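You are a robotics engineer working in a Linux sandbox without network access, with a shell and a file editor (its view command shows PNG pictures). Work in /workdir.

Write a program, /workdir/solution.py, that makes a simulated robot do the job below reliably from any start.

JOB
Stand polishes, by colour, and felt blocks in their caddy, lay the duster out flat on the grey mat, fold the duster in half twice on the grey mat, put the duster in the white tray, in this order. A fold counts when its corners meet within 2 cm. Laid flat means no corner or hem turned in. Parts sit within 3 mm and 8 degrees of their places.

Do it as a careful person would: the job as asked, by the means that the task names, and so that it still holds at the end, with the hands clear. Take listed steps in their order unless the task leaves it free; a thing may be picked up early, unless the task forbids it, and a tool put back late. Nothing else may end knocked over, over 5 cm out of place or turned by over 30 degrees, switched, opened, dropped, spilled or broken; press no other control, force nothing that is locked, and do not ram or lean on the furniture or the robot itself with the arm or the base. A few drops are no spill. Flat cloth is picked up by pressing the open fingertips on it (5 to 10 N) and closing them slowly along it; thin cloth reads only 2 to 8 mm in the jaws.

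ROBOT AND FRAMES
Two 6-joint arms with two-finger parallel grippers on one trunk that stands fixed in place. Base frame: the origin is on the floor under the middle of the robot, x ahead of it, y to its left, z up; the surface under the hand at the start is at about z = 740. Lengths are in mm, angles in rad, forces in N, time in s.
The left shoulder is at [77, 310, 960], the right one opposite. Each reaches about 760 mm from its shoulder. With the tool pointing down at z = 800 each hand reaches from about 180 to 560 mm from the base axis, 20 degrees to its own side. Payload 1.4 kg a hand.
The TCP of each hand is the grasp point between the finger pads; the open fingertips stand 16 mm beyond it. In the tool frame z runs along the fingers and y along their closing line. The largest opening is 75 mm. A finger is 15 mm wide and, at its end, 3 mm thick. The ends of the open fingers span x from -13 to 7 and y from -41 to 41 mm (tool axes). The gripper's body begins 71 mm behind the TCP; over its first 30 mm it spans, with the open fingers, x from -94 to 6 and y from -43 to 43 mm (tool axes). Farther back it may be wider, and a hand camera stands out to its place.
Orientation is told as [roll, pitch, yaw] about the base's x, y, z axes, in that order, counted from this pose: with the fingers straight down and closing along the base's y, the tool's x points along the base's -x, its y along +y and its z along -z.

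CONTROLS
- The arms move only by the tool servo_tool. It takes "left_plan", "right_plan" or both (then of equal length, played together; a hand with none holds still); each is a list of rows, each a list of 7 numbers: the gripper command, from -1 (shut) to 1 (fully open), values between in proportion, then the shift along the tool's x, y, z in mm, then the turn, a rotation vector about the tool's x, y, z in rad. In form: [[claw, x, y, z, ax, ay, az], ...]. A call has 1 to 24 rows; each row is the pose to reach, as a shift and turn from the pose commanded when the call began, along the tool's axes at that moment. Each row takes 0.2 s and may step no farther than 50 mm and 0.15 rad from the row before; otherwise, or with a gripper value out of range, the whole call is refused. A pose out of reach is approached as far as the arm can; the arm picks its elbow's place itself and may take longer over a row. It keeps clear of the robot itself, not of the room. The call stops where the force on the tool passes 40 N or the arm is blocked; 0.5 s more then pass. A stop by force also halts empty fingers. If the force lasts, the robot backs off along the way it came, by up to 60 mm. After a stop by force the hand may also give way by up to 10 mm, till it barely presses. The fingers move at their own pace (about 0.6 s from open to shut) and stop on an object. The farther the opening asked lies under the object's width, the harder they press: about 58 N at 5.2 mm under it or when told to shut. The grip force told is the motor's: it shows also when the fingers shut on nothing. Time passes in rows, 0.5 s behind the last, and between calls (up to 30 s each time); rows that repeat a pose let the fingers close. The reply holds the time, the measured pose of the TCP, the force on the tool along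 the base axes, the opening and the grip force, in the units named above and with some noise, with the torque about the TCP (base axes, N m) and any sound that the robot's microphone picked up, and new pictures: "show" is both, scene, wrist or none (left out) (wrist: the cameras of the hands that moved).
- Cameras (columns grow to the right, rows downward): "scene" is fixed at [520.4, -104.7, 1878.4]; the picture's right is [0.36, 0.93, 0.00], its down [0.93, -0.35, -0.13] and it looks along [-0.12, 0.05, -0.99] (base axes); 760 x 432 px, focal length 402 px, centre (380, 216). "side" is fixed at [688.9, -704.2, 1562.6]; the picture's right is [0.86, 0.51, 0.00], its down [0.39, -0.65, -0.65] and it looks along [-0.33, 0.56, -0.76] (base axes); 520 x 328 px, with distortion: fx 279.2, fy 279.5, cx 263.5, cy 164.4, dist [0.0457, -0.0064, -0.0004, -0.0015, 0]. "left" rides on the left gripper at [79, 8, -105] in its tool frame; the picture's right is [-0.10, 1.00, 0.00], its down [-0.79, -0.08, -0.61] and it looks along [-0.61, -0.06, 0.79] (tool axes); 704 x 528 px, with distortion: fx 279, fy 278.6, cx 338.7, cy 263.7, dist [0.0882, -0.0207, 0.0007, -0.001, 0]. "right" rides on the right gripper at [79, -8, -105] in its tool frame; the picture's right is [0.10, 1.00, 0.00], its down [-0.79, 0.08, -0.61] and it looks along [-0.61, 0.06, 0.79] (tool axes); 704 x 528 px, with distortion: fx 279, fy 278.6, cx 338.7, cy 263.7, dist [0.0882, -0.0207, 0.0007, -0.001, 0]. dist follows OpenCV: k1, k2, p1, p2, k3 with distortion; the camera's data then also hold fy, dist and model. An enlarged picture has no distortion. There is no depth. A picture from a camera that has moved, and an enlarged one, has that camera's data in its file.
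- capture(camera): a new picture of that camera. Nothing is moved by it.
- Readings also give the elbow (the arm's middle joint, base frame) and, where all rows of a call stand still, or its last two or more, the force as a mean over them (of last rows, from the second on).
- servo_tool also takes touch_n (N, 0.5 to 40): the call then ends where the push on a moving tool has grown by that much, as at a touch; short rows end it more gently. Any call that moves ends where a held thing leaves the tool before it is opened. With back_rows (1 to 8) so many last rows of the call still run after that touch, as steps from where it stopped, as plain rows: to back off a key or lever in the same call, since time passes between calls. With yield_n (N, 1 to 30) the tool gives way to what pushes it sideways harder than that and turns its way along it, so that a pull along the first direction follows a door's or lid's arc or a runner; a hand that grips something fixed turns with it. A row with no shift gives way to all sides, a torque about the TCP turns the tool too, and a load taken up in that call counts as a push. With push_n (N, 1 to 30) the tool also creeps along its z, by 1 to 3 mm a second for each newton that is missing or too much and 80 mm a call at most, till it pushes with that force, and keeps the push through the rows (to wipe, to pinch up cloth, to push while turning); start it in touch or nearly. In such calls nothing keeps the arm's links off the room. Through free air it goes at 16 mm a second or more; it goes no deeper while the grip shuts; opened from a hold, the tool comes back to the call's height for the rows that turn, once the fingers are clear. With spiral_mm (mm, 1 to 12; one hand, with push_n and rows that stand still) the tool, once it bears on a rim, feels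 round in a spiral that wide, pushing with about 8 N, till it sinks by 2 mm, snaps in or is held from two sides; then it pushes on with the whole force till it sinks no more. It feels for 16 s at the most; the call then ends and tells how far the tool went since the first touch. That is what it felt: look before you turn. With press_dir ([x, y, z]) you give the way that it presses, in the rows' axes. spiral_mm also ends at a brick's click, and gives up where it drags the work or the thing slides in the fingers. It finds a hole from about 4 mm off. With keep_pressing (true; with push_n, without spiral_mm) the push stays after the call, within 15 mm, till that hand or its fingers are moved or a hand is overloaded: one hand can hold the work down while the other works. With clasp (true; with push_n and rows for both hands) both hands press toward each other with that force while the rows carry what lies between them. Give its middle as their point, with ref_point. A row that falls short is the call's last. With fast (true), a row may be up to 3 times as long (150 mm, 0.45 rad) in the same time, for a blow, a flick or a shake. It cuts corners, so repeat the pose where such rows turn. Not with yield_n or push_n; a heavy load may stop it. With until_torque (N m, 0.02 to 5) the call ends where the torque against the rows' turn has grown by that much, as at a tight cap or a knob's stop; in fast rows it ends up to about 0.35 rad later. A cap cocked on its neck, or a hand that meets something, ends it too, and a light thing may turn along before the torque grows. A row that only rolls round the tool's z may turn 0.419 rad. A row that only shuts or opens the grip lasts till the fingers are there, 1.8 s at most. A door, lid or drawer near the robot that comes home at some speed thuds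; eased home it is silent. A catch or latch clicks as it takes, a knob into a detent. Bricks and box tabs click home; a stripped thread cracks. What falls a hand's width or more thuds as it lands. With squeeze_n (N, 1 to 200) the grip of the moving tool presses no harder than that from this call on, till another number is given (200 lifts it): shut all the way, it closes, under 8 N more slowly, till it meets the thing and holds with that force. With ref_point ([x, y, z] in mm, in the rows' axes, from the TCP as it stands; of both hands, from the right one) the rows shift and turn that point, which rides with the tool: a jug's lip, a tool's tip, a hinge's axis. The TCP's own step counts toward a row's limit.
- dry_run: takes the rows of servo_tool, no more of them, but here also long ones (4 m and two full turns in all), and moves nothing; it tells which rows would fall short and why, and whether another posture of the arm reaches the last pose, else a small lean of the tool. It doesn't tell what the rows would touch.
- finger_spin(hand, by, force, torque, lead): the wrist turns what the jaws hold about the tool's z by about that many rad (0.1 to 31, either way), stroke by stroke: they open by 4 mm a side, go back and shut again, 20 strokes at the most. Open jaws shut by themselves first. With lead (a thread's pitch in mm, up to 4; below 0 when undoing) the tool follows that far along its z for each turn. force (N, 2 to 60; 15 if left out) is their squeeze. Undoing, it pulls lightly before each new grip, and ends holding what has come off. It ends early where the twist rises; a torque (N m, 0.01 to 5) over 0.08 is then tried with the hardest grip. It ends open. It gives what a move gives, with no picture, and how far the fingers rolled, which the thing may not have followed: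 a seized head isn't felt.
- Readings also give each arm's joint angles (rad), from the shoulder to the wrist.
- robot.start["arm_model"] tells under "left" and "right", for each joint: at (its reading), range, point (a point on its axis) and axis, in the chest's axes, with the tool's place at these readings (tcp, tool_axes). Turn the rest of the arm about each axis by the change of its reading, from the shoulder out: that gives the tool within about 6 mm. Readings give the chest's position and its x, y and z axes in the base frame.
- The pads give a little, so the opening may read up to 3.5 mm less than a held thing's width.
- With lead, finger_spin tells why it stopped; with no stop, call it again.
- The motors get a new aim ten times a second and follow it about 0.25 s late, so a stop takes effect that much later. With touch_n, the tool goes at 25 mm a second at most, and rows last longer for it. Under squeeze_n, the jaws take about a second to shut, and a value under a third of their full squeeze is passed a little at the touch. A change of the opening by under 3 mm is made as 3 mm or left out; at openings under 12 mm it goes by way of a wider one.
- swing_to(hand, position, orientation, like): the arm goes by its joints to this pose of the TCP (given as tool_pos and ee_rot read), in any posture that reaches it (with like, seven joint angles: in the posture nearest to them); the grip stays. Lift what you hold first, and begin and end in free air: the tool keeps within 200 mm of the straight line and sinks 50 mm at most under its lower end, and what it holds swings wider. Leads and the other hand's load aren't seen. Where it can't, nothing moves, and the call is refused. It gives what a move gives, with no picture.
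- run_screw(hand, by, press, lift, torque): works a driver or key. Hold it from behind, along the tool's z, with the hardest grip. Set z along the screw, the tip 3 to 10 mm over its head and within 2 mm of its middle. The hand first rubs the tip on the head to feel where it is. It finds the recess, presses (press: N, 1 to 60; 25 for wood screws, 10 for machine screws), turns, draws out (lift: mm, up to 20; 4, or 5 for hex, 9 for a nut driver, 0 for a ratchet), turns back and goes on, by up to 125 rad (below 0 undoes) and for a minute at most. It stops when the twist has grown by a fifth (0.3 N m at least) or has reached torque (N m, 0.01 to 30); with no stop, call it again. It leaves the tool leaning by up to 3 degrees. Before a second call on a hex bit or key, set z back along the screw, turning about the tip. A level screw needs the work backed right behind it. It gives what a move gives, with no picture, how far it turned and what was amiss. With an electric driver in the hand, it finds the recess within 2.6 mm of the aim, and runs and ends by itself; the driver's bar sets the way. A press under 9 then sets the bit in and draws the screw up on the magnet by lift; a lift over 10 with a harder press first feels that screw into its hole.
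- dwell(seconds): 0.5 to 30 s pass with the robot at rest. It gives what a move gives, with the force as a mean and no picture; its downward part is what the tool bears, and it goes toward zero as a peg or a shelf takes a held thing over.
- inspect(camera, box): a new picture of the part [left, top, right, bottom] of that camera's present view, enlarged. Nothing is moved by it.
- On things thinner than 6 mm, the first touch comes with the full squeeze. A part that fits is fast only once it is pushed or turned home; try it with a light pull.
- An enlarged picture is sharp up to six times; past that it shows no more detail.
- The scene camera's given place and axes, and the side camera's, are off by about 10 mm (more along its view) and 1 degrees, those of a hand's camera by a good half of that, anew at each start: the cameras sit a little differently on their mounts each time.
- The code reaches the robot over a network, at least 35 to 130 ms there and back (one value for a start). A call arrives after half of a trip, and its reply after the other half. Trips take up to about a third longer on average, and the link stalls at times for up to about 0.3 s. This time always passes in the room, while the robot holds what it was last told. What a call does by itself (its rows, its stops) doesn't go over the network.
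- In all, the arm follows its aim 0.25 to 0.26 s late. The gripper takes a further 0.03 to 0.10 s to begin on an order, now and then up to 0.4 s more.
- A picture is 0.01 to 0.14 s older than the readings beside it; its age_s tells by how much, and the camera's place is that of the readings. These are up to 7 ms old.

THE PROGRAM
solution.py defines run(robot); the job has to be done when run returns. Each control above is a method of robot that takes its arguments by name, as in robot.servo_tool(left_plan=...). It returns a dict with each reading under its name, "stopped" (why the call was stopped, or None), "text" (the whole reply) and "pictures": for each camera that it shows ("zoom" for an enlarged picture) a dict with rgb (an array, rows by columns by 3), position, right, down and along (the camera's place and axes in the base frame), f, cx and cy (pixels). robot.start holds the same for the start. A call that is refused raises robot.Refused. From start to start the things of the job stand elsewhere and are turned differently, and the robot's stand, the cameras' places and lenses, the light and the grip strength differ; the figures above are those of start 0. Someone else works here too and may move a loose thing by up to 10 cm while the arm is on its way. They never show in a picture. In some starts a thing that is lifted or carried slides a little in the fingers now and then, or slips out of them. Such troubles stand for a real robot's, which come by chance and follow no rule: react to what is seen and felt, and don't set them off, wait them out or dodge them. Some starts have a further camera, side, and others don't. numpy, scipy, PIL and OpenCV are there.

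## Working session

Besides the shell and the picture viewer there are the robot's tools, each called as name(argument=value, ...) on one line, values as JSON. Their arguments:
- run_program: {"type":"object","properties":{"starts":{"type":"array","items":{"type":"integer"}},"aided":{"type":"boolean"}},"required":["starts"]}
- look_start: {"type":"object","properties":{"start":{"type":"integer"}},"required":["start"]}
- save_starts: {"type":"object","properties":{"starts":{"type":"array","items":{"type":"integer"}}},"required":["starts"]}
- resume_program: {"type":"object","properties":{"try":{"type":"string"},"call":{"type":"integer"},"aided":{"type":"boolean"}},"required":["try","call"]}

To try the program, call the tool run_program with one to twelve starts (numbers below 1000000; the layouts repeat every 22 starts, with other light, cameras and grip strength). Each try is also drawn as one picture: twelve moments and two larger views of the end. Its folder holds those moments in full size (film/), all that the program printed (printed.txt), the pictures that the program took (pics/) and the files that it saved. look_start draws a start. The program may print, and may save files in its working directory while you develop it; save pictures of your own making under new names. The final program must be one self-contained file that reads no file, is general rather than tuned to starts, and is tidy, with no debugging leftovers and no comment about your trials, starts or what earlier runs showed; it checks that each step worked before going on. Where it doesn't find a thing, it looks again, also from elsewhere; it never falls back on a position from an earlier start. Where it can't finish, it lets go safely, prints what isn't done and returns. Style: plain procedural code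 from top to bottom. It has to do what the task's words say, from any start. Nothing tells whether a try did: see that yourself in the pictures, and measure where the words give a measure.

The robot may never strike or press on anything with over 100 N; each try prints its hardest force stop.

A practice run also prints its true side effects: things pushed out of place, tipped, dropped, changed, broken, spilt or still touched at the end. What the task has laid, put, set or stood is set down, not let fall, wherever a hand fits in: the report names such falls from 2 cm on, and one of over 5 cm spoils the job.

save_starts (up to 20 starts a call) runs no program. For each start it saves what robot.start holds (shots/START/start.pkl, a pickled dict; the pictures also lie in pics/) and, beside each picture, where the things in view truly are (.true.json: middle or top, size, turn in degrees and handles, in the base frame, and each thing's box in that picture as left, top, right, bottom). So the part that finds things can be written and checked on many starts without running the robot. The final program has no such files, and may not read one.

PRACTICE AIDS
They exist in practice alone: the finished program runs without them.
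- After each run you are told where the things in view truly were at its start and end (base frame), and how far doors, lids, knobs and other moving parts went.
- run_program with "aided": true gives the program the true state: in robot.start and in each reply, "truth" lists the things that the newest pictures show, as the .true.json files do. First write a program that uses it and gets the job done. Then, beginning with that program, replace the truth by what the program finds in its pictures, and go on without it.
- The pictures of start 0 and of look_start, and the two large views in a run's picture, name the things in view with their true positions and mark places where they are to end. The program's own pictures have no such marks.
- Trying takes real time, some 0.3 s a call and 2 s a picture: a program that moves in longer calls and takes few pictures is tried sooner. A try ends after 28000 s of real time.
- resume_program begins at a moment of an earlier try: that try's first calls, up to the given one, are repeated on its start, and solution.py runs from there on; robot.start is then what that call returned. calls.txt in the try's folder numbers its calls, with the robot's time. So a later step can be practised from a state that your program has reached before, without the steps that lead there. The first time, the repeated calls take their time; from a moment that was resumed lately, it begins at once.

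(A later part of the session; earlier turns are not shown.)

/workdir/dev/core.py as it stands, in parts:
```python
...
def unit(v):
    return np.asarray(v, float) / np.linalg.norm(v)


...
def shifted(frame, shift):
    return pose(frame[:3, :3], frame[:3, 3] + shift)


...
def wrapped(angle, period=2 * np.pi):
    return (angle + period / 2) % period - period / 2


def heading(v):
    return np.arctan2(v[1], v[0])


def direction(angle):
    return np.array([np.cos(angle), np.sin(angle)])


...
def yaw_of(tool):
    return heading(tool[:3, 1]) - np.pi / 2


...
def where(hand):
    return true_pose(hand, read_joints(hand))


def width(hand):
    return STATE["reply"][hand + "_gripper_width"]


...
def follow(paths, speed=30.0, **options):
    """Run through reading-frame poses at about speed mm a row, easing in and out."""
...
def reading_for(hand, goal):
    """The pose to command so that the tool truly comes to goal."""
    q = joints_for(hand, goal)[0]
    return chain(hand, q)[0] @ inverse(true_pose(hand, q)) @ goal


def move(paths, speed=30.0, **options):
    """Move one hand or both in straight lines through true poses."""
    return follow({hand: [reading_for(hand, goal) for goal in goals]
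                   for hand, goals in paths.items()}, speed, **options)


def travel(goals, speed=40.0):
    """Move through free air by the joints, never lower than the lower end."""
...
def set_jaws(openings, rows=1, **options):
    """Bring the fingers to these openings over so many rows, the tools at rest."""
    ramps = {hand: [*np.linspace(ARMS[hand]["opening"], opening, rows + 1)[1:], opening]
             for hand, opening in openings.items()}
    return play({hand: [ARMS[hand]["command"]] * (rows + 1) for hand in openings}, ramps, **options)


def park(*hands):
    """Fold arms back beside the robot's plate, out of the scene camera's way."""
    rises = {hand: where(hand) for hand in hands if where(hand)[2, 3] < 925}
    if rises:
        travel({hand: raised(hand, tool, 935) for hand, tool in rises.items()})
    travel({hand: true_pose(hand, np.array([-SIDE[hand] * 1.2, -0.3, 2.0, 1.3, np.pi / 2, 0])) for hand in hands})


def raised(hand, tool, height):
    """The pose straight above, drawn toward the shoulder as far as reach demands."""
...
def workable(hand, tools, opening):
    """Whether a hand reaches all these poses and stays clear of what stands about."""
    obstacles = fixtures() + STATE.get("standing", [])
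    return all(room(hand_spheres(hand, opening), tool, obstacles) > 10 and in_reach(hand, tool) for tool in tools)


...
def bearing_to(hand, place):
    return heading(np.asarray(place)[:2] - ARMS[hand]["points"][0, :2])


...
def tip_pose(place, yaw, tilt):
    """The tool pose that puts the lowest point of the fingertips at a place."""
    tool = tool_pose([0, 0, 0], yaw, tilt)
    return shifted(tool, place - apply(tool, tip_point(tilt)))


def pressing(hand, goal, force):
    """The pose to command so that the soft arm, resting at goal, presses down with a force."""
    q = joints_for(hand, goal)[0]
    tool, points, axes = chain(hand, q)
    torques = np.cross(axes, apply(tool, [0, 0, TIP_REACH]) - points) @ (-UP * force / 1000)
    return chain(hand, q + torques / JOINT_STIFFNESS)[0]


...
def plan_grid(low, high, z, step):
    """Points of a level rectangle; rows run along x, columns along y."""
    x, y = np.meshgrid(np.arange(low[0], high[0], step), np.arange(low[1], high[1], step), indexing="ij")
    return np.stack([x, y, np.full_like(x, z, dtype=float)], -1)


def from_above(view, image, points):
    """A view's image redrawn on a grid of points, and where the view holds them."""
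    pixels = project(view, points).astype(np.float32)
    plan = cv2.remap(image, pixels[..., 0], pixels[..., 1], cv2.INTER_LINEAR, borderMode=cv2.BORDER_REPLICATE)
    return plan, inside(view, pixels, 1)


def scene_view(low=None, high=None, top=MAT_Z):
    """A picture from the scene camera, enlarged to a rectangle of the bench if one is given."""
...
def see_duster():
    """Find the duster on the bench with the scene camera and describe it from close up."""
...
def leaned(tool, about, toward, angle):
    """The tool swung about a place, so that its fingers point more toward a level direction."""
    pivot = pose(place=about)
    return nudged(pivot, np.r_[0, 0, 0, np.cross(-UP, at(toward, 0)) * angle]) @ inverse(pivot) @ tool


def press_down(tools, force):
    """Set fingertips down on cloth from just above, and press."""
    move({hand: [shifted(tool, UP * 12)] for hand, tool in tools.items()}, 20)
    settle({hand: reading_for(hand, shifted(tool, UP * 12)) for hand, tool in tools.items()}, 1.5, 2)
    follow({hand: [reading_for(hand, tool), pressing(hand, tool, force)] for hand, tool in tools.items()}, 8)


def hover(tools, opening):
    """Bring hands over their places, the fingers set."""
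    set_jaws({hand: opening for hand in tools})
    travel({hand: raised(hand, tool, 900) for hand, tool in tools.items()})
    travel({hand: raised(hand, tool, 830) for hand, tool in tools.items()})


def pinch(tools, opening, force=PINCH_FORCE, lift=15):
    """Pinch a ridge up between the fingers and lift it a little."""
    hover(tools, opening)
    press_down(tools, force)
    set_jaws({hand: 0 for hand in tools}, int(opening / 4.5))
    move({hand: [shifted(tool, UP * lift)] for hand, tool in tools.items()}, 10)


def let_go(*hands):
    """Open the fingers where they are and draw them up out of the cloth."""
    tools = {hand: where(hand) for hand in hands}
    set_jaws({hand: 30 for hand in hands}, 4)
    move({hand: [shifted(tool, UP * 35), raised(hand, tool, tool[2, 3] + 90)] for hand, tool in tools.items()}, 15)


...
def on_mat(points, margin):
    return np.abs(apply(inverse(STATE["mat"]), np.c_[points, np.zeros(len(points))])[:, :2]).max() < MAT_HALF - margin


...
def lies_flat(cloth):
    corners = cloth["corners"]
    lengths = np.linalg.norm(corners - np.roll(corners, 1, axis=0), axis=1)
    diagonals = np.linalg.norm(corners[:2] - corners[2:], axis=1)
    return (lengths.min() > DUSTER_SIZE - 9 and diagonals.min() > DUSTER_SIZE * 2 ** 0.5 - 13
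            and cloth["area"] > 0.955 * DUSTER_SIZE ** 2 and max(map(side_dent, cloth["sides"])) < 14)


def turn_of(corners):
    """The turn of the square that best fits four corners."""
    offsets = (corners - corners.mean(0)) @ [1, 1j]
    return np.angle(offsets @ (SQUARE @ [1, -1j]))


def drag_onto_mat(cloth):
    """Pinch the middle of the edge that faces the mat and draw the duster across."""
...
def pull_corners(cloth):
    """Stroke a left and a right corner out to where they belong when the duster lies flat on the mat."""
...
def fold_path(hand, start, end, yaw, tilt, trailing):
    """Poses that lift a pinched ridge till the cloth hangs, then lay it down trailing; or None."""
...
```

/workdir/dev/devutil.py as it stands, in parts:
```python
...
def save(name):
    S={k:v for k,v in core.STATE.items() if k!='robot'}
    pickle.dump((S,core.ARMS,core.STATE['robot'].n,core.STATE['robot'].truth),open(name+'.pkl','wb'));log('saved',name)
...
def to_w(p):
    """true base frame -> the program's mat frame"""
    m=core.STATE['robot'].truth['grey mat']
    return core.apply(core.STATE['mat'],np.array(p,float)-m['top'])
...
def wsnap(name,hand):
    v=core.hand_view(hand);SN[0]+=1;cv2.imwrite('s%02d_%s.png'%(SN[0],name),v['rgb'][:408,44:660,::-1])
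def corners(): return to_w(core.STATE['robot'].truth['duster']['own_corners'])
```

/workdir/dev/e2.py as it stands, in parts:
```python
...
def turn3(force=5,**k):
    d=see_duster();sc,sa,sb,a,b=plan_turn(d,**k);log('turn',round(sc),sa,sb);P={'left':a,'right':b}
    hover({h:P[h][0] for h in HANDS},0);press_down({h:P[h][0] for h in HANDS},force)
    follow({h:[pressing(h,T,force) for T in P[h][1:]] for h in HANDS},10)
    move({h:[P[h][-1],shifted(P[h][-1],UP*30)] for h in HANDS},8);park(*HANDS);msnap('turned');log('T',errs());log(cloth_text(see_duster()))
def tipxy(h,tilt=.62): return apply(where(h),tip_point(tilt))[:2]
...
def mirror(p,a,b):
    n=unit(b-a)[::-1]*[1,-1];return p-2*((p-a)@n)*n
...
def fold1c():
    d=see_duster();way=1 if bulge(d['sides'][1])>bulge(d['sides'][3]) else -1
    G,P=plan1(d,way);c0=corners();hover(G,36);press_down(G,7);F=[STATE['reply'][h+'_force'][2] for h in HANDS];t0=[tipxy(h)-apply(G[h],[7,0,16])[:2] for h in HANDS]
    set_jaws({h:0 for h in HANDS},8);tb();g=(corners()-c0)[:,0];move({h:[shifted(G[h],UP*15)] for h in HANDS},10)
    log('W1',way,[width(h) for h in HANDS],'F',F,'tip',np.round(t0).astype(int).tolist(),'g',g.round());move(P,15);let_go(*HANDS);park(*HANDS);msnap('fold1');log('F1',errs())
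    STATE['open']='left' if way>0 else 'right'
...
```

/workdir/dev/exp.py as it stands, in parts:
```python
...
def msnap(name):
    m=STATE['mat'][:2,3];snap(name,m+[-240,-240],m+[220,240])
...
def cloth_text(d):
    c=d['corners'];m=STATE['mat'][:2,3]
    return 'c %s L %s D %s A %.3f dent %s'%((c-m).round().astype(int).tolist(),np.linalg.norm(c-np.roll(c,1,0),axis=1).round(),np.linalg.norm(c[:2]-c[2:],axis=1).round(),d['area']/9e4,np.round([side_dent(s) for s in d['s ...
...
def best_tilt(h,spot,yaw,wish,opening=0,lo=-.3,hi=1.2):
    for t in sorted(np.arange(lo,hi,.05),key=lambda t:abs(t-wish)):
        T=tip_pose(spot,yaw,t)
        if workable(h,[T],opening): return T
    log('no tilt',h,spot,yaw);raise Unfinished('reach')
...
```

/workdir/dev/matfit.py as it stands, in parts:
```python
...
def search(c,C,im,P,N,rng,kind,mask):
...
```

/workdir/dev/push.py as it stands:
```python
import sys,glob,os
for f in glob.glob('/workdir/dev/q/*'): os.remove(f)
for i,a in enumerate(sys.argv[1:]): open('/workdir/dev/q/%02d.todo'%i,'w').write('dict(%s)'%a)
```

```bash
cd /workdir/dev; cat e2.py; grep -n "^def " exp.py | tr '\n' ' '; python3 - <<'E'
import re
s=open('/workdir/dev/exp.py').read()
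for n in ('cal','lay_out','errs','tb','cloth_text','msnap','zsnap','best_tilt','pop'):
    m=re.search(r'^def %s\(.*?(?=^\S)'%n,s+'\nX',re.S|re.M);print(m.group(0),end='')
E
```

```text
from exp import *
def sliding_paths(hand,spots):
    for swing in (0,.4,-.4,.8,-.8,1.2,-1.2):
        path=[]
        for p in spots:
            tools=(tip_pose(at(p,CLOTH_Z+1),bearing_to(hand,p)-SIDE[hand]*swing,t) for t in (.55,.65,.45,.72,.35,.25))
            path.append(next((T for T in tools if workable(hand,[T],0)),None))
            if path[-1] is None: break
        else: yield swing,path
def plan_turn(d,along=120,across=50,ex=-15):
    m=STATE['mat'][:2,3];c=d['corners']
    u=unit(c[2]+c[3]-c[0]-c[1]);n=np.array([u[1],-u[0]]);total=-heading(u)
    goal=np.array([m[0]+ex,np.clip(55,m[1]-70,m[1]+70)]);best=None
    P={}
    for h in HANDS:
        r=SIDE[h]*(u*along-n*across)
        P[h]=list(sliding_paths(h,[d['middle']+(goal-d['middle'])*[min(1,s*2.5),s**3]+rot(UP*total*s)[:2,:2]@r for s in np.linspace(0,1,9)]))
    opts=[(min(min(gap_between_arms({'left':a[k],'right':b[k]},0) for k in (6,8)),70)-12*(abs(sa)+abs(sb)),sa,sb,a,b) for sa,a in P['left'] for sb,b in P['right']]
    return max(opts,key=lambda o:o[0]) if opts else [len(P[h]) for h in HANDS]
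def turn3(force=5,**k):
    d=see_duster();sc,sa,sb,a,b=plan_turn(d,**k);log('turn',round(sc),sa,sb);P={'left':a,'right':b}
    hover({h:P[h][0] for h in HANDS},0);press_down({h:P[h][0] for h in HANDS},force)
    follow({h:[pressing(h,T,force) for T in P[h][1:]] for h in HANDS},10)
    move({h:[P[h][-1],shifted(P[h][-1],UP*30)] for h in HANDS},8);park(*HANDS);msnap('turned');log('T',errs());log(cloth_text(see_duster()))
def tipxy(h,tilt=.62): return apply(where(h),tip_point(tilt))[:2]
def rollof(h): 
    y=where(h)[:3,1];return np.degrees(y[2]*np.sign(y[0]))
def mirror(p,a,b):
    n=unit(b-a)[::-1]*[1,-1];return p-2*((p-a)@n)*n
REC=[]
def ptrial2(op=44,force=6,opl=50,ins=18,insl=20,rate=4.5,final=False,tilt=.62,endx=-110,level=False,bias={'left':0,'right':0}):
    m=STATE['mat'][:2,3];d=see_duster();c=d['corners'];c0=corners()[:,:2]
    tr=unit(c[1]-c[0]);across=np.array([-tr[1],tr[0]]);mids={'right':c[:2].mean(0),'left':.6*c[:2].mean(0)+.4*c[2:].mean(0)}
    G={};P={};O={'left':opl,'right':op};S={}
    for h,side in (('right',d['sides'][0]),('left',d['sides'][2])):
        inw=-SIDE[h]*across;st=S[h]=side[np.abs((side-mids[h])@tr-bias[h]).argmin()]+inw*(ins if h=='right' else insl)
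        G[h]=best_tilt(h,at(st,744),heading(inw),tilt,O[h],.5,.76)
    set_jaws(O);travel({h:raised(h,shifted(G[h],at(SIDE[h]*across*40,0)),900) for h in HANDS});travel({h:raised(h,shifted(G[h],at(SIDE[h]*across*10,0)),830) for h in HANDS})
    press_down(G,force)
    r0=[rollof(h) for h in HANDS]
    if level:
        for _ in range(2):
            play({h:[leaned(ARMS[h]['command'],apply(read_pose(h),[0,0,16]),tr,-np.radians(rollof(h)))] for h in HANDS})
    r1=[rollof(h) for h in HANDS];t0={h:tipxy(h) for h in HANDS};w0=[width(h) for h in HANDS]
    for h in HANDS: set_jaws({h:0},int(op/rate))
    t1={h:tipxy(h) for h in HANDS};r2=[rollof(h) for h in HANDS]
    v=scene_view(d['outline'].min(0)-25,d['outline'].max(0)+25);c1=tb()
    far=np.argsort(-c0[:,0]);B=[i for i in far if i in (0,1)];T=[i for i in far if i in (2,3)]
    g=(c1-c0)@tr
    pe=[c1[X[0]]-mirror(c1[X[1]],t1['left'],t1['right']) for X in (B,T)]
    txt='PT W %.1f %.1f roll %s %s tip0 %s tip1 %s gB %s gT %s pred %s'%(width('left'),width('right'),np.array(r0),np.array(r1),np.array([(t0[h]-S[h])@tr for h in HANDS]),np.array([(t1[h]-S[h])@tr for h in HANDS]),g[B].round(),g[T].round(),np.round(pe).astype(int).tolist())
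    rec=dict(view=v,before=d,c0=c0,c1=c1,t0=t0,t1=t1,S=S,r=[r0,r1,r2],w=[w0,[width(h) for h in HANDS]],tools={h:where(h) for h in HANDS},B=B,T=T,m=m,tr=tr);REC.append(rec)
    ok=2.3<width('right')<6.5 and width('left')>1.5
    if ok and (final==1 or final==2 and np.abs(pe).max()<8):
        for h in HANDS: P[h]=fold_path(h,S[h],S[h]+[m[0]+endx-d['middle'][0],0],heading(-SIDE[h]*across),tilt,tr)
        move({h:[shifted(G[h],UP*15)] for h in HANDS},10);move(P,15);rec['down']=tb();let_go(*HANDS);final=True
    else:
        final=False;set_jaws({h:O[h]+6 for h in HANDS},8);move({h:[shifted(G[h],UP*40)] for h in HANDS},10)
    move({h:[shifted(where(h),at(SIDE[h]*across*60,20))] for h in HANDS});park(*HANDS)
    e=rec['end']=tb();rec['final']=final
    log(txt,'B-T',np.round([e[B[0]]-e[T[0]],e[B[1]]-e[T[1]]]).astype(int).tolist())
    if final: msnap('fold2');log('F2 down',I([rec['down'][X[0]]-rec['down'][X[1]] for X in (B,T)]),'got',np.round([e[X[0]]-e[X[1]] for X in (B,T)]).astype(int).tolist(),'max %.1f'%max(np.linalg.norm(a-b) for a in e for b in e));save('fold2')
    pickle.dump(REC,open('rec.pkl','wb'))
    return final
def bulge(side):
    return (side[len(side)*2//5:len(side)*3//5].mean(0)-side[0])@(unit(side[-1]-side[0])[::-1]*[1,-1])
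def plan1(cloth,way,far=50,inset=8,wish=.55):
    corners,middle=cloth['corners'],STATE['mat'][:2,3]
    ends={'right':corners[:2].mean(0),'left':corners[2:].mean(0)}
    across=unit(ends['left']-ends['right']);trailing=-way*np.array([across[1],-across[0]])
    grips,paths={},{}
    for hand,side in (('right',cloth['sides'][0]),('left',cloth['sides'][2])):
        inward=-SIDE[hand]*across
        start=side[np.argsort(np.abs((side-ends[hand])@trailing))[:7]].mean(0)+inset*inward
        end=start+middle+[far if way>0 else -125,0]-cloth['middle']
        grips[hand]=best_tilt(hand,at(start,CLOTH_Z),heading(inward),wish,36,.4,.76)
        for tilt in (wish,.65,.72,.45):
            paths[hand]=fold_path(hand,start,end,heading(inward),tilt,trailing)
            if paths[hand]: break
    return grips,paths
def fold1c():
    d=see_duster();way=1 if bulge(d['sides'][1])>bulge(d['sides'][3]) else -1
    G,P=plan1(d,way);c0=corners();hover(G,36);press_down(G,7);F=[STATE['reply'][h+'_force'][2] for h in HANDS];t0=[tipxy(h)-apply(G[h],[7,0,16])[:2] for h in HANDS]
    set_jaws({h:0 for h in HANDS},8);tb();g=(corners()-c0)[:,0];move({h:[shifted(G[h],UP*15)] for h in HANDS},10)
    log('W1',way,[width(h) for h in HANDS],'F',F,'tip',np.round(t0).astype(int).tolist(),'g',g.round());move(P,15);let_go(*HANDS);park(*HANDS);msnap('fold1');log('F1',errs())
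    STATE['open']='left' if way>0 else 'right'
def fold2c(op=40,opc=40,force=6,ins=6.5,insc=20,tilt=.62,endx=-110,order='S',share=.3,look=False):
    m=STATE['mat'][:2,3];d=see_duster();c=d['corners'];c0=corners()[:,:2]
    o=STATE['open'];oc=c[:2] if o=='right' else c[:1:-1];cc=c[2:] if o=='right' else c[:2]
    tr=unit(oc[1]-oc[0]);across=np.array([-tr[1],tr[0]])
    G={};P={};S={};O={h:op if h==o else opc for h in HANDS}
    for h,side in (('right',d['sides'][0]),('left',d['sides'][2])):
        mid=oc.mean(0)+(h!=o)*share*(cc.mean(0)-oc.mean(0))
        inw=-SIDE[h]*across;st=S[h]=side[np.argsort(np.abs((side-mid)@tr))[:7]].mean(0)+inw*(ins if h==o else insc)
        G[h]=best_tilt(h,at(st,743 if h==o else 744),heading(inw),tilt,O[h],.5,.76)
        P[h]=fold_path(h,st,st+[m[0]+endx-d['middle'][0],0],heading(inw),tilt,tr)
    set_jaws(O);travel({h:raised(h,shifted(G[h],at(SIDE[h]*across*40,0)),900) for h in HANDS});travel({h:raised(h,shifted(G[h],at(SIDE[h]*across*10,0)),830) for h in HANDS})
    press_down(G,force)
    r0=[rollof(h) for h in HANDS];t0={h:tipxy(h) for h in HANDS}
    for hs in {'S':[HANDS],'O':[[o],[h for h in HANDS if h!=o]],'C':[[h for h in HANDS if h!=o],[o]]}[order]: set_jaws({h:0 for h in hs},9)
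    t1={h:tipxy(h) for h in HANDS};w=[width(h) for h in HANDS]
    v=scene_view(d['outline'].min(0)-25,d['outline'].max(0)+25);c1=tb()
    far=np.argsort(-c0[:,0]);lo=(2,3) if o=='left' else (0,1);B=[i for i in far if i in lo];T=[i for i in far if i not in lo]
    g=(c1-c0)@tr;I=lambda x:np.round(x).astype(int).tolist()
    log('PT0 B-T',I([c0[B[0]]-c0[T[0]],c0[B[1]]-c0[T[1]]]),'W',w,'roll',np.array(r0),'tip0',I([t0[h]-S[h] for h in HANDS]),'tip1',I([(t1[h]-S[h])@tr for h in HANDS]),'gB',I(g[B]),'gT',I(g[T]),'pred',I([c1[X[0]]-mirror(c1[X[1]],t1['left'],t1['right']) for X in (B,T)]))
    rec=dict(view=v,before=d,c0=c0,c1=c1,t0=t0,t1=t1,S=S,w=w,tools={h:where(h) for h in HANDS},B=B,T=T,m=m,tr=tr)
    move({h:[shifted(G[h],UP*15)] for h in HANDS},10)
    if look: zsnap('up',o);STATE['wc']=None;zsnap('upc',[h for h in HANDS if h!=o][0]);STATE['wc']=None
    move(P,15);rec['down']=tb();w=[width(h) for h in HANDS];let_go(*HANDS)
    move({h:[shifted(where(h),at(SIDE[h]*across*60,20))] for h in HANDS});park(*HANDS)
    msnap('fold2');e=rec['end']=corners()[:,:2];pickle.dump(rec,open('rec.pkl','wb'))
    log('F2 down',I([rec['down'][X[0]]-rec['down'][X[1]] for X in (B,T)]),'got',I([e[X[0]]-e[X[1]] for X in (B,T)]),'B-T',I([e[B[0]]-e[T[0]],e[B[1]]-e[T[1]]]),w,'max %.1f'%max(np.linalg.norm(a-b) for a in e for b in e));save('fold2')
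def fold2d(s,op=40,opc=40,force=6,fc=6,ins=6.5,insc=20,tilt=.62,tc=.62,endx=-110,order='S',share=.3,kind='along',bias=3,spread=0,rollin=0,look=True):
    m=STATE['mat'][:2,3];d=see_duster();c=d['corners'];c0=corners()[:,:2]
    o=STATE['open'];k=[h for h in HANDS if h!=o][0];oc=c[:2] if o=='right' else c[:1:-1];cc=c[2:] if o=='right' else c[:2]
    tr=unit(oc[1]-oc[0]);across=np.array([-tr[1],tr[0]])
    G={};G1={};P={};S={};O={o:op,k:opc};F={o:force,k:fc}
    for h,side in (('right',d['sides'][0]),('left',d['sides'][2])):
        mid=oc.mean(0)+(h!=o)*share*(cc.mean(0)-oc.mean(0))+tr*bias
        inw=-SIDE[h]*across;st=S[h]=side[np.argsort(np.abs((side-mid)@tr))[:7]].mean(0)+inw*(ins if h==o else insc)
        en=st+[m[0]+endx-d['middle'][0],0]
        if h==k and kind=='across':
            c_=at(st-inw*opc/2,744.3);G[h]=leaned(best_tilt(h,c_,heading(tr),tc,opc,.2,.76),c_,inw,-.02);G1[h]=shifted(G[h],at(inw*(opc/2-1),0))
            P[h]=fold_path(h,st-inw*spread,en-inw*spread,heading(tr),.3,tr)
            P[h]=[leaned(T,apply(T,[0,0,16]),inw,rollin*min(1,(i+1)/3)) for i,T in enumerate(P[h])]
        else:
            t=tilt if h==o else tc
            G[h]=G1[h]=best_tilt(h,at(st,743 if h==o else 744),heading(inw),t,O[h],.3,.76)
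            P[h]=fold_path(h,st-inw*spread*(h==k),en-inw*spread*(h==k),heading(inw),t,tr)
    log('gap',round(gap_between_arms(G,40)),[round(gap_between_arms({h:P[h][i] for h in HANDS},0)) for i in (3,9)])
    set_jaws(O);travel({h:raised(h,shifted(G[h],at(SIDE[h]*across*40,0)),900) for h in HANDS});travel({h:raised(h,shifted(G[h],at(SIDE[h]*across*10,0)),830) for h in HANDS})
    press_down(G,force)
    if fc!=force: follow({k:[pressing(k,G[k],fc)]},8)
    for hs in {'S':[HANDS],'O':[[o],[k]],'C':[[k],[o]]}[order]:
        n=int(max(O[h] for h in hs)/4.5);u=np.r_[np.linspace(0,1,n+1)[1:],1]
        play({h:[blend(pressing(h,G[h],F[h]),pressing(h,G1[h],F[h]),x) for x in u] for h in hs},{h:O[h]*(1-u) for h in hs})
    t1={h:tipxy(h) for h in HANDS};w=[width(h) for h in HANDS];c1=tb()
    far=np.argsort(-c0[:,0]);lo=(2,3) if o=='left' else (0,1);B=[i for i in far if i in lo];T=[i for i in far if i not in lo]
    g=(c1-c0)@tr;I=lambda x:np.round(x).astype(int).tolist()
    log('PT W',w,'gB',I(g[B]),'gT',I(g[T]),'pred',I([c1[X[0]]-mirror(c1[X[1]],t1['left'],t1['right']) for X in (B,T)]))
    move({h:[shifted(G1[h],UP*15)] for h in HANDS},10)
    if look: zsnap('upc',k);STATE['wc']=None
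    move({h:P[h][:4] for h in HANDS},15);tb();z=corners()[:,2]
    if look: zsnap('hang',k);STATE['wc']=None
    move({h:P[h][4:] for h in HANDS},15);w=[width(h) for h in HANDS]
    if look: zsnap('down',k);STATE['wc']=None
    let_go(*HANDS)
    move({h:[shifted(where(h),at(SIDE[h]*across*60,20))] for h in HANDS});park(*HANDS)
    msnap('fold2');e=corners()[:,:2]
    log('F2 hang',I([z[X[0]]-z[X[1]] for X in (B,T)]),'got',I([e[X[0]]-e[X[1]] for X in (B,T)]),w,'max %.1f'%max(np.linalg.norm(a-b) for a in e for b in e));save('fold2')
5:def keepkp(h): 9:def pinch0(G,opening=32,force=7,rows=8,z=743,name='',above=True): 24:def release(G,opening=36,force=3,z=744,rows=6,name=''): 33:def arc(G0,G1,height,z0=758,z1=752,n=12,speed=15): 42:def cal(robot): 49:def msnap(name): 51:def zsnap(name,hand,w=70): 58:def epinch(G,depth=22,opening=32,force=7,rows=8,z=743,name='',follow_in=1.0,lift=15,roll=0,verbose=True): 82:def reach_tilt(h,xy,z,yaw,least=.3,most=.72): 87:def az(h,xy): return heading(np.array(xy)-ARMS[h]['points'][0,:2]) 88:def stroke0(S,force=5,opening=0,name=''): 103:def leaned0(place,yaw,tilt,toward,lean): 107:def errs(): 110:def fold1(inset=40,opening=36,tilt=.45,name=''): 128:def fold2(h,inset=50,opening=40,tilt=.45,force=7,name='',way=1): 143:def watch(name,o): 150:def fold2b(h,inset=75,opening=40,tilt=.45,force=7,way=-1,path=None,o=None): 164:def cloth_text(d): 167:def lay_out(): 175:def dpinch(h,p,yaw,tilt,opening,force,name='d'): 183:def ctext(): 186:def fold1b(path,inset=40,opening=36,tilt=.45,name='',spread=0): 199:def ssnap(name,c=None,r=190,z=800): 206:def apart(T,opening=0): 209:def best_tilt(h,spot,yaw,wish,opening=0,lo=-.3,hi=1.2): 214:def foldB2(off=15,op_far=44,op_near=30,in_far=26,in_near=16,look=True,pull=4): 238:def dry(P): 244:def slide_path(h,spots): 253:def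 turn2(along=120,across=50,way=-1,force=5,shift=-25,look=True): 266:def foldB1(op={'left':44,'right':60},ins={'left':18,'right':21},tilt=.65,look=True,endx=-110,force=7): 287:def pop(): 291:def foldB(kind='along',op=44,ins=18,off=0,force=7,tilt=.62,opl=40,insl=18,roll=.08,look=True,endx=-110,rate=4.5,offl=0,pre=None,tries=1): 324:def tb(): 326:def ptrial(seq,op,force,opl=50,ins=18,insl=20,rate=4.5,final=False,tilt=.62,endx=-110): def cal(robot):
    begin(robot)
    for h in HANDS: set_up_arm(h)
    park(*HANDS)
    calibrate_scene_camera()
    for h in HANDS: calibrate_arm(h)
    save('cal')
def lay_out():
    m=STATE['mat'][:2,3]
    for it in range(9):
        d=see_duster();log(cloth_text(d))
        if it: msnap('lay')
        if lies_flat(d) and on_mat(d['outline'],8) and abs(turn_of(d['corners']))<.1: return True
        if abs(d['middle'][1]-m[1])>75: drag_onto_mat(d)
        else: pull_corners(d)
def errs():
    c=corners();D=lambda i,j:round(float(np.linalg.norm(c[i]-c[j])),1)
    return 'near-far L %s R %s | left-right near %s far %s | diag %s %s'%(D(0,3),D(1,2),D(0,1),D(2,3),D(0,2),D(1,3))
def tb():
    STATE['robot'].capture(camera='scene');c=corners()[:,:2];return c
def cloth_text(d):
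    c=d['corners'];m=STATE['mat'][:2,3]
    return 'c %s L %s D %s A %.3f dent %s'%((c-m).round().astype(int).tolist(),np.linalg.norm(c-np.roll(c,1,0),axis=1).round(),np.linalg.norm(c[:2]-c[2:],axis=1).round(),d['area']/9e4,np.round([side_dent(s) for s in d['sides']]))
def msnap(name):
    m=STATE['mat'][:2,3];snap(name,m+[-240,-240],m+[220,240])
def zsnap(name,hand,w=70):
    v=STATE['scene'];a=ARMS[hand]
    c=STATE.get('wc') or hand_view(hand);STATE['wc']=c
    u=project(c,[0,0,10],a['mount'])
    r=STATE['robot'].inspect(camera=hand,box=[int(u[0]-w*1.33),int(u[1]-w*1.2),int(u[0]+w*1.33),int(u[1]+w*.8)])
    SN[0]+=1;im=r['pictures']['zoom']['rgb'][...,::-1]
    cv2.imwrite('s%02d_%s.png'%(SN[0],name),cv2.resize(np.clip((im/255.)**.75*255,0,255).astype('uint8'),(400,300),interpolation=cv2.INTER_AREA))
def best_tilt(h,spot,yaw,wish,opening=0,lo=-.3,hi=1.2):
    for t in sorted(np.arange(lo,hi,.05),key=lambda t:abs(t-wish)):
        T=tip_pose(spot,yaw,t)
        if workable(h,[T],opening): return T
    log('no tilt',h,spot,yaw);raise Unfinished('reach')
def pop():
    for f in sorted(glob.glob('/workdir/dev/q/*.todo')):
        try: os.rename(f,f[:-4]+'taken');p=eval(open(f[:-4]+'taken').read());log('PARAM',p);return p
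        except OSError: pass
```

```bash
cd /workdir; for r in $(ls runs | sort -V | grep '^04[4-9]\|^050'); do grep -h "PARAM\|PT\|F2" runs/$r/dev.txt 2>/dev/null | cut -d']' -f2- | sed 's/  */ /g; s/, /,/g; s/roll.*gB/gB/' | cut -c1-200 | sed "s/^/${r/_start/:}/"; done | tail -42
```

```text
044:1 PARAM {'s': 1,'h': 'left','seq': [(0,0),(4,0),(8,0),(8,0.4),(8,-0.4)]}
045:17 PARAM {'s': 17,'h': 'right','seq': [(0,0),(0,0.4),(0,-0.4),(4,0),(8,0)]}
047:1 PT0 B-T [[-5,-7],[-5,-1]] W [2.4,1.8] gB [-16,18] gT [-14,14] pred [[-5,3],[3,13]]
047:1 F2 down [[-1,-2],[12,2]] got [[0,-2],[13,3]] B-T [[1,-9],[14,-4]] [2.4,1.8] max 15.2
047:2 PT0 B-T [[-17,15],[-16,-3]] W [1.7,2.0] gB [-14,12] gT [-15,8] pred [[-4,9],[24,-8]]
047:2 F2 down [[0,-2],[48,-29]] got [[1,-1],[46,-28]] B-T [[-24,27],[21,0]] [1.7,2.0] max 53.9
047:3 PT0 B-T [[-3,-2],[-2,-3]] W [0.0,0.0] gB [0,-1] gT [0,-1] pred [[-30,39],[-26,38]]
047:3 F2 down [[301,17],[302,16]] got [[301,16],[303,14]] B-T [[-3,-2],[-1,-4]] [0.0,0.0] max 304.5
047:5 PT0 B-T [[-5,-7],[-4,-4]] W [3.4,2.0] gB [-15,19] gT [-13,16] pred [[-6,4],[2,8]]
047:5 F2 down [[0,3],[14,7]] got [[0,3],[14,7]] B-T [[1,-10],[15,-6]] [3.4,2.0] max 16.2
047:11 PT0 B-T [[-7,-5],[-5,-3]] W [2.7,3.2] gB [-31,21] gT [-21,22] pred [[-23,-7],[0,-10]]
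047:11 F2 down [[-21,4],[22,-25]] got [[-20,4],[25,-23]] B-T [[-16,9],[29,-18]] [2.5,1.7] max 34.1
047:15 PT0 B-T [[-5,-5],[-4,-2]] W [3.0,1.9] gB [-11,20] gT [-13,17] pred [[1,-2],[4,8]]
047:15 F2 down [[-1,19],[8,20]] got [[-1,20],[11,22]] B-T [[1,-1],[13,1]] [2.7,1.9] max 24.6
047:16 PT0 B-T [[-5,-4],[-4,-1]] W [0.0,1.7] gB [-1,-2] gT [-1,1] pred [[-23,32],[-11,35]]
047:16 F2 down [[89,-25],[69,23]] got [[90,-26],[72,24]] B-T [[13,-74],[-5,-24]] [0.0,1.7] max 98.6
047:17 PT0 B-T [[-4,-6],[-4,0]] W [2.0,2.0] gB [-17,16] gT [-26,24] pred [[-6,-10],[1,-3]]
047:17 F2 down [[27,1],[40,-14]] got [[28,1],[37,-12]] B-T [[-7,9],[2,-4]] [2.0,2.1] max 38.9
048:17 PARAM {'s': 17,'kind': 'across','opc': 34,'insc': 18,'tc': 0.45,'order': 'C'}
048:17 PT W [2.0,2.4] gB [-15,19] gT [-16,19] pred [[-8,-4],[0,2]]
048:17 F2 hang [14,11] got [[15,0],[28,18]] [2.0,2.2] max 33.3
049:17 PARAM {'s': 17,'opc': 64,'insc': 15,'order': 'C','fc': 8}
049:17 PT W [2.5,5.0] gB [-13,19] gT [-13,15] pred [[-6,-4],[-2,4]]
049:17 F2 hang [6,5] got [[4,-2],[9,19]] [2.4,4.5] max 21.0
050:17 PARAM {'s': 17,'opc': 30,'insc': 45,'tc': 0.72,'tilt': 0.72}
050:17 PT W [2.0,6.6] gB [-15,18] gT [-15,19] pred [[-8,-1],[1,8]]
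050:17 F2 hang [13,7] got [[-16,12],[-2,19]] [2.0,0.0] max 20.6
```

```bash
cd /workdir/dev; cat > e3.py <<'E'
from p1 import *
I=lambda x:np.round(x).astype(int).tolist()
def spread(): e=corners()[:,:2];return max(np.linalg.norm(a-b) for a in e for b in e)
def fold2e(op=64,opc=64,force=8,ins=18,insc=15,tilt=.62,way=1,order='S',bias=0,look=True,pull=0):
    m=STATE['mat'][:2,3];d=see_duster();c=d['corners'];c0=corners()[:,:2]
    o=STATE['open'];k=[h for h in HANDS if h!=o][0];oc=c[:2] if o=='right' else c[:1:-1];cc=c[2:] if o=='right' else c[:2]
    ax=unit(oc[1]-oc[0]);across=np.array([-ax[1],ax[0]]);tr=-way*ax
    G={};P={};S={};O={o:op,k:opc}
    for dy in (-70,-40,-10,20,50):
      for h,side in (('right',d['sides'][0]),('left',d['sides'][2])):
        mid=oc.mean(0)+(h!=o)*.3*(cc.mean(0)-oc.mean(0))+ax*bias
        inw=-SIDE[h]*across;st=S[h]=side[np.argsort(np.abs((side-mid)@ax))[:7]].mean(0)+inw*(ins if h==o else insc)
        en=st+m+[15 if way>0 else -110,dy]-d['middle']
        G[h]=best_tilt(h,at(st,744),heading(inw),tilt,O[h],.3,.76)
        P[h]=fold_path(h,st-inw*pull,en-inw*pull,heading(inw),tilt,tr)
      if all(P.values()): break
    set_jaws(O);travel({h:raised(h,shifted(G[h],at(SIDE[h]*across*40,0)),900) for h in HANDS});travel({h:raised(h,shifted(G[h],at(SIDE[h]*across*10,0)),830) for h in HANDS})
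    press_down(G,force)
    for hs in {'S':[HANDS],'O':[[o],[k]],'C':[[k],[o]]}[order]: set_jaws({h:0 for h in hs},int(max(O[h] for h in hs)/4.5))
    t1={h:tipxy(h) for h in HANDS};w=[width(h) for h in HANDS];c1=tb()
    far=np.argsort(-c0[:,0]);lo=(2,3) if o=='left' else (0,1);B=[i for i in far if i in lo];T=[i for i in far if i not in lo]
    g=(c1-c0)@ax
    log('PT dy',dy,'B-T',I([c0[B[0]]-c0[T[0]],c0[B[1]]-c0[T[1]]]),'W',w,'gB',I(g[B]),'gT',I(g[T]),'pred',I([c1[X[0]]-mirror(c1[X[1]],t1['left'],t1['right']) for X in (B,T)]))
    move({h:[shifted(G[h],UP*15)] for h in HANDS},10)
    move({h:P[h][:4] for h in HANDS},15);tb();z=corners()[:,2]
    if look: wsnap('hang',k)
    move({h:P[h][4:] for h in HANDS},15);w=[width(h) for h in HANDS];e0=tb()
    let_go(*HANDS)
    move({h:[shifted(where(h),at(SIDE[h]*across*60,20))] for h in HANDS});park(*HANDS)
    csnap('fold2');e=corners()[:,:2]
    log('F2 hang',I([z[X[0]]-z[X[1]] for X in (B,T)]),'down',I([e0[X[0]]-e0[X[1]] for X in (B,T)]),'got',I([e[X[0]]-e[X[1]] for X in (B,T)]),'B-T',I(e[B[0]]-e[T[0]]),w,'max %.1f'%spread());save('fold2')
def csnap(name,r=125):
    tb();c=to_w(STATE['robot'].truth['duster']['centre'])[:2];v=scene_view(c-r,c+r)
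    im=from_above(v,v['rgb'],plan_grid(c-r,c+r,745,r/125*.85))[0][...,::-1].copy()
    for p in corners(): cv2.circle(im,tuple(np.round((p[:2]-c+r)[::-1]/(r/125*.85)).astype(int).tolist()),2,(255,0,0),-1)
    SN[0]+=1;cv2.imwrite('s%02d_%s.png'%(SN[0],name),im)
def true_tray():
    t=STATE['robot'].truth['white tray'];return to_w(t['top'])[:2],wrapped(np.radians(t['yaw'])+yaw_of(STATE['mat']),np.pi/2)
def transfer(op=64,s=42,force=8,high=50,back=25):
    h='right';d=see_duster();c=d['corners'];ty,yaw=true_tray();u=unit(c[1]-c[3]);v=direction(yaw-np.pi/4)
    st=c[1]-u*s;L=np.linalg.norm(c[1]-c[3]);G=best_tilt(h,at(st,746),heading(u),.45,op,.2,.76)
    en=ty+v*(L/2-s-back);rim=ty-v*141
    hover({h:G},op);press_down({h:G},force);set_jaws({h:0},int(op/4.5));w=width(h);move({h:[shifted(G,UP*12)]},10)
    log('TR W',w,width(h),'spread %.1f'%(tb() is None or spread()))
    pts=[(st+u*15,765),((st+u*15+rim-v*45)/2,775),(rim-v*45,765+high*.8),(rim,765+high),((rim+en)/2,765+high),(en-v*15,785),(en,770)]
    path=[best_tilt(h,at(p,z),heading(u)+wrapped(heading(v)-heading(u))*min(1,i/2),.5,0,.2,1.0) for i,(p,z) in enumerate(pts)]
    move({h:path[:4]},12);csnap('rim',170);move({h:path[4:]},12);log('TR in',width(h),'spread %.1f'%(tb() is None or spread()))
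    move({h:[best_tilt(h,at(en,754),heading(v),.5,0,.2,1.0)]},6);set_jaws({h:45},6);move({h:[shifted(where(h),UP*45-at(v*25,0))]},12);park(h)
    csnap('tray',150);t2=true_tray();log('TR end spread %.1f'%spread(),I(corners()-at(t2[0],744)),'tray moved',I(t2[0]-ty),STATE['robot'].truth['duster']['top_z']);save('tray')
def corner_grip(h,corner,inward,s,op):
    """tool for a pinch on the diagonal, s from the corner"""
    p=corner+inward*s;b=bearing_to(h,p);ys=[heading(inward)+k*np.pi/2 for k in range(4)]
    for y in sorted(ys,key=lambda y:abs(wrapped(y-b))):
        for t in (.5,.6,.4,.7,.3):
            T=tip_pose(at(p,CLOTH_Z),y,t)
            if workable(h,[T,shifted(T,UP*40)],op): return T,y,t
def shake(side,s=32,op=32,top=1050):
    m=STATE['mat'][:2,3];d=see_duster();c=d['corners'];ks={'right':0,'left':3} if side==3 else {'right':1,'left':2};way=-1 if side==3 else 1
    G={};P={};E={}
    for h,k in ks.items():
        inw=unit(unit(c[k-1]-c[k])+unit(c[k-3]-c[k]));G[h],y,t=corner_grip(h,c[k],inw,s,op);st=c[k]+inw*s
        en=m-[10,0]+SQUARE[k]-unit(SQUARE[k])*(s+2);y+=wrapped(heading(-SQUARE[k])-heading(inw));tr=np.array([-way,0.])
        spots=[at(st,790),at(st+tr*60,880),at(en+tr*200,980),at(en+tr*300,top),at(en+tr*300,top+10),at(en+tr*260,1015),at(en+tr*190,960),at(en+tr*110,880),at(en+tr*50,810),at(en+tr*15,772),at(en,764)]
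        P[h]=[]
        for p in spots:
            o=[leaned(tip_pose(p,y,t),p,direction(bearing_to(h,p)),a) for a in (0,.15,.3,.45,.6,.75,.9,-.15,-.3)];P[h].append(next((T for T in o if workable(h,[T],0)),None))
        E[h]=tip_pose(at(en,CLOTH_Z+1),y,t);E[h]=E[h] if workable(h,[E[h]],0) else shifted(P[h][-1],-UP*20)
    log('SH plan',side,[[T is not None for T in P[h]].count(False) for h in HANDS])
    if any(T is None for h in HANDS for T in P[h]): return
    pinch(G,op);log('SH W',[width(h) for h in HANDS])
    move({h:P[h][:5] for h in HANDS},20);STATE['robot'].dwell(seconds=.5);tb();log('SH hang',I(corners()[:,2]),[width(h) for h in HANDS]);move({h:P[h][5:] for h in HANDS},15)
    follow({h:[reading_for(h,E[h]),pressing(h,E[h],4)] for h in HANDS},6);set_jaws({h:op+4 for h in HANDS},7);move({h:[shifted(E[h],UP*35)] for h in HANDS},10);park(*HANDS);msnap('shake');log('SH',cloth_text(see_duster()),blunt(see_duster()))
def blunt(d):
    out=[]
    for k in range(4):
        L=[]
        for side in (d['sides'][k],d['sides'][k-1][::-1]):
            r=np.linalg.norm(side-side[0],axis=1);q=side[(r>35)&(r<90)]
            if len(q)<5: return None
            L.append((q.mean(0),np.linalg.svd(q-q.mean(0))[2][0]))
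        t=np.linalg.lstsq(np.c_[L[0][1],-L[1][1]],L[1][0]-L[0][0],rcond=None)[0];x=L[0][0]+t[0]*L[0][1]
        out.append(round(float(np.linalg.norm(d['outline']-x,axis=1).min()),1))
    return out
def lay2(n=4):
    m=STATE['mat'][:2,3]
    for it in range(n+1):
        d=see_duster();log('L',cloth_text(d),blunt(d),STATE['robot'].truth['duster']['lies_open'])
        if lies_flat(d) and on_mat(d['outline'],8) and abs(turn_of(d['corners']))<.1: return True
        if it==n: return False
        if abs(d['middle'][1]-m[1])>75: drag_onto_mat(d)
        else: pull_corners(d)
E
cat > ../solution.py <<'E'
import sys,os; sys.path.insert(0,'/workdir/dev')
from e3 import *
def run(robot):
    cal(robot);p=pop();LIMIT[0]=420
    ok=lay2(3);msnap('laid');save('laid')
    if not ok or p.get('shake'):
        b=blunt(see_duster()) or [0]*4
        shake(p.get('shake') if ok else 3 if max(b[0],b[3])<max(b[1],b[2]) else 1);save('shaken')
        if not lay2(2): return
    fold1c();turn3();save('turned');fold2e(**p.get('f',{}));transfer(**p.get('t',{}))
E
python3 push.py "shake=3" "shake=1" "f=dict(op=72,opc=72)" "t=dict(op=50,s=35)" "f=dict(order='C')" "f=dict(op=56,opc=56),t=dict(op=74,s=48)" "shake=3,f=dict(pull=3)" "shake=1,f=dict(op=72,opc=64,ins=14)"; cd /workdir; python3 -c "
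import sys; sys.path.insert(0,'dev'); import e3"
```

```text
(no output)
```

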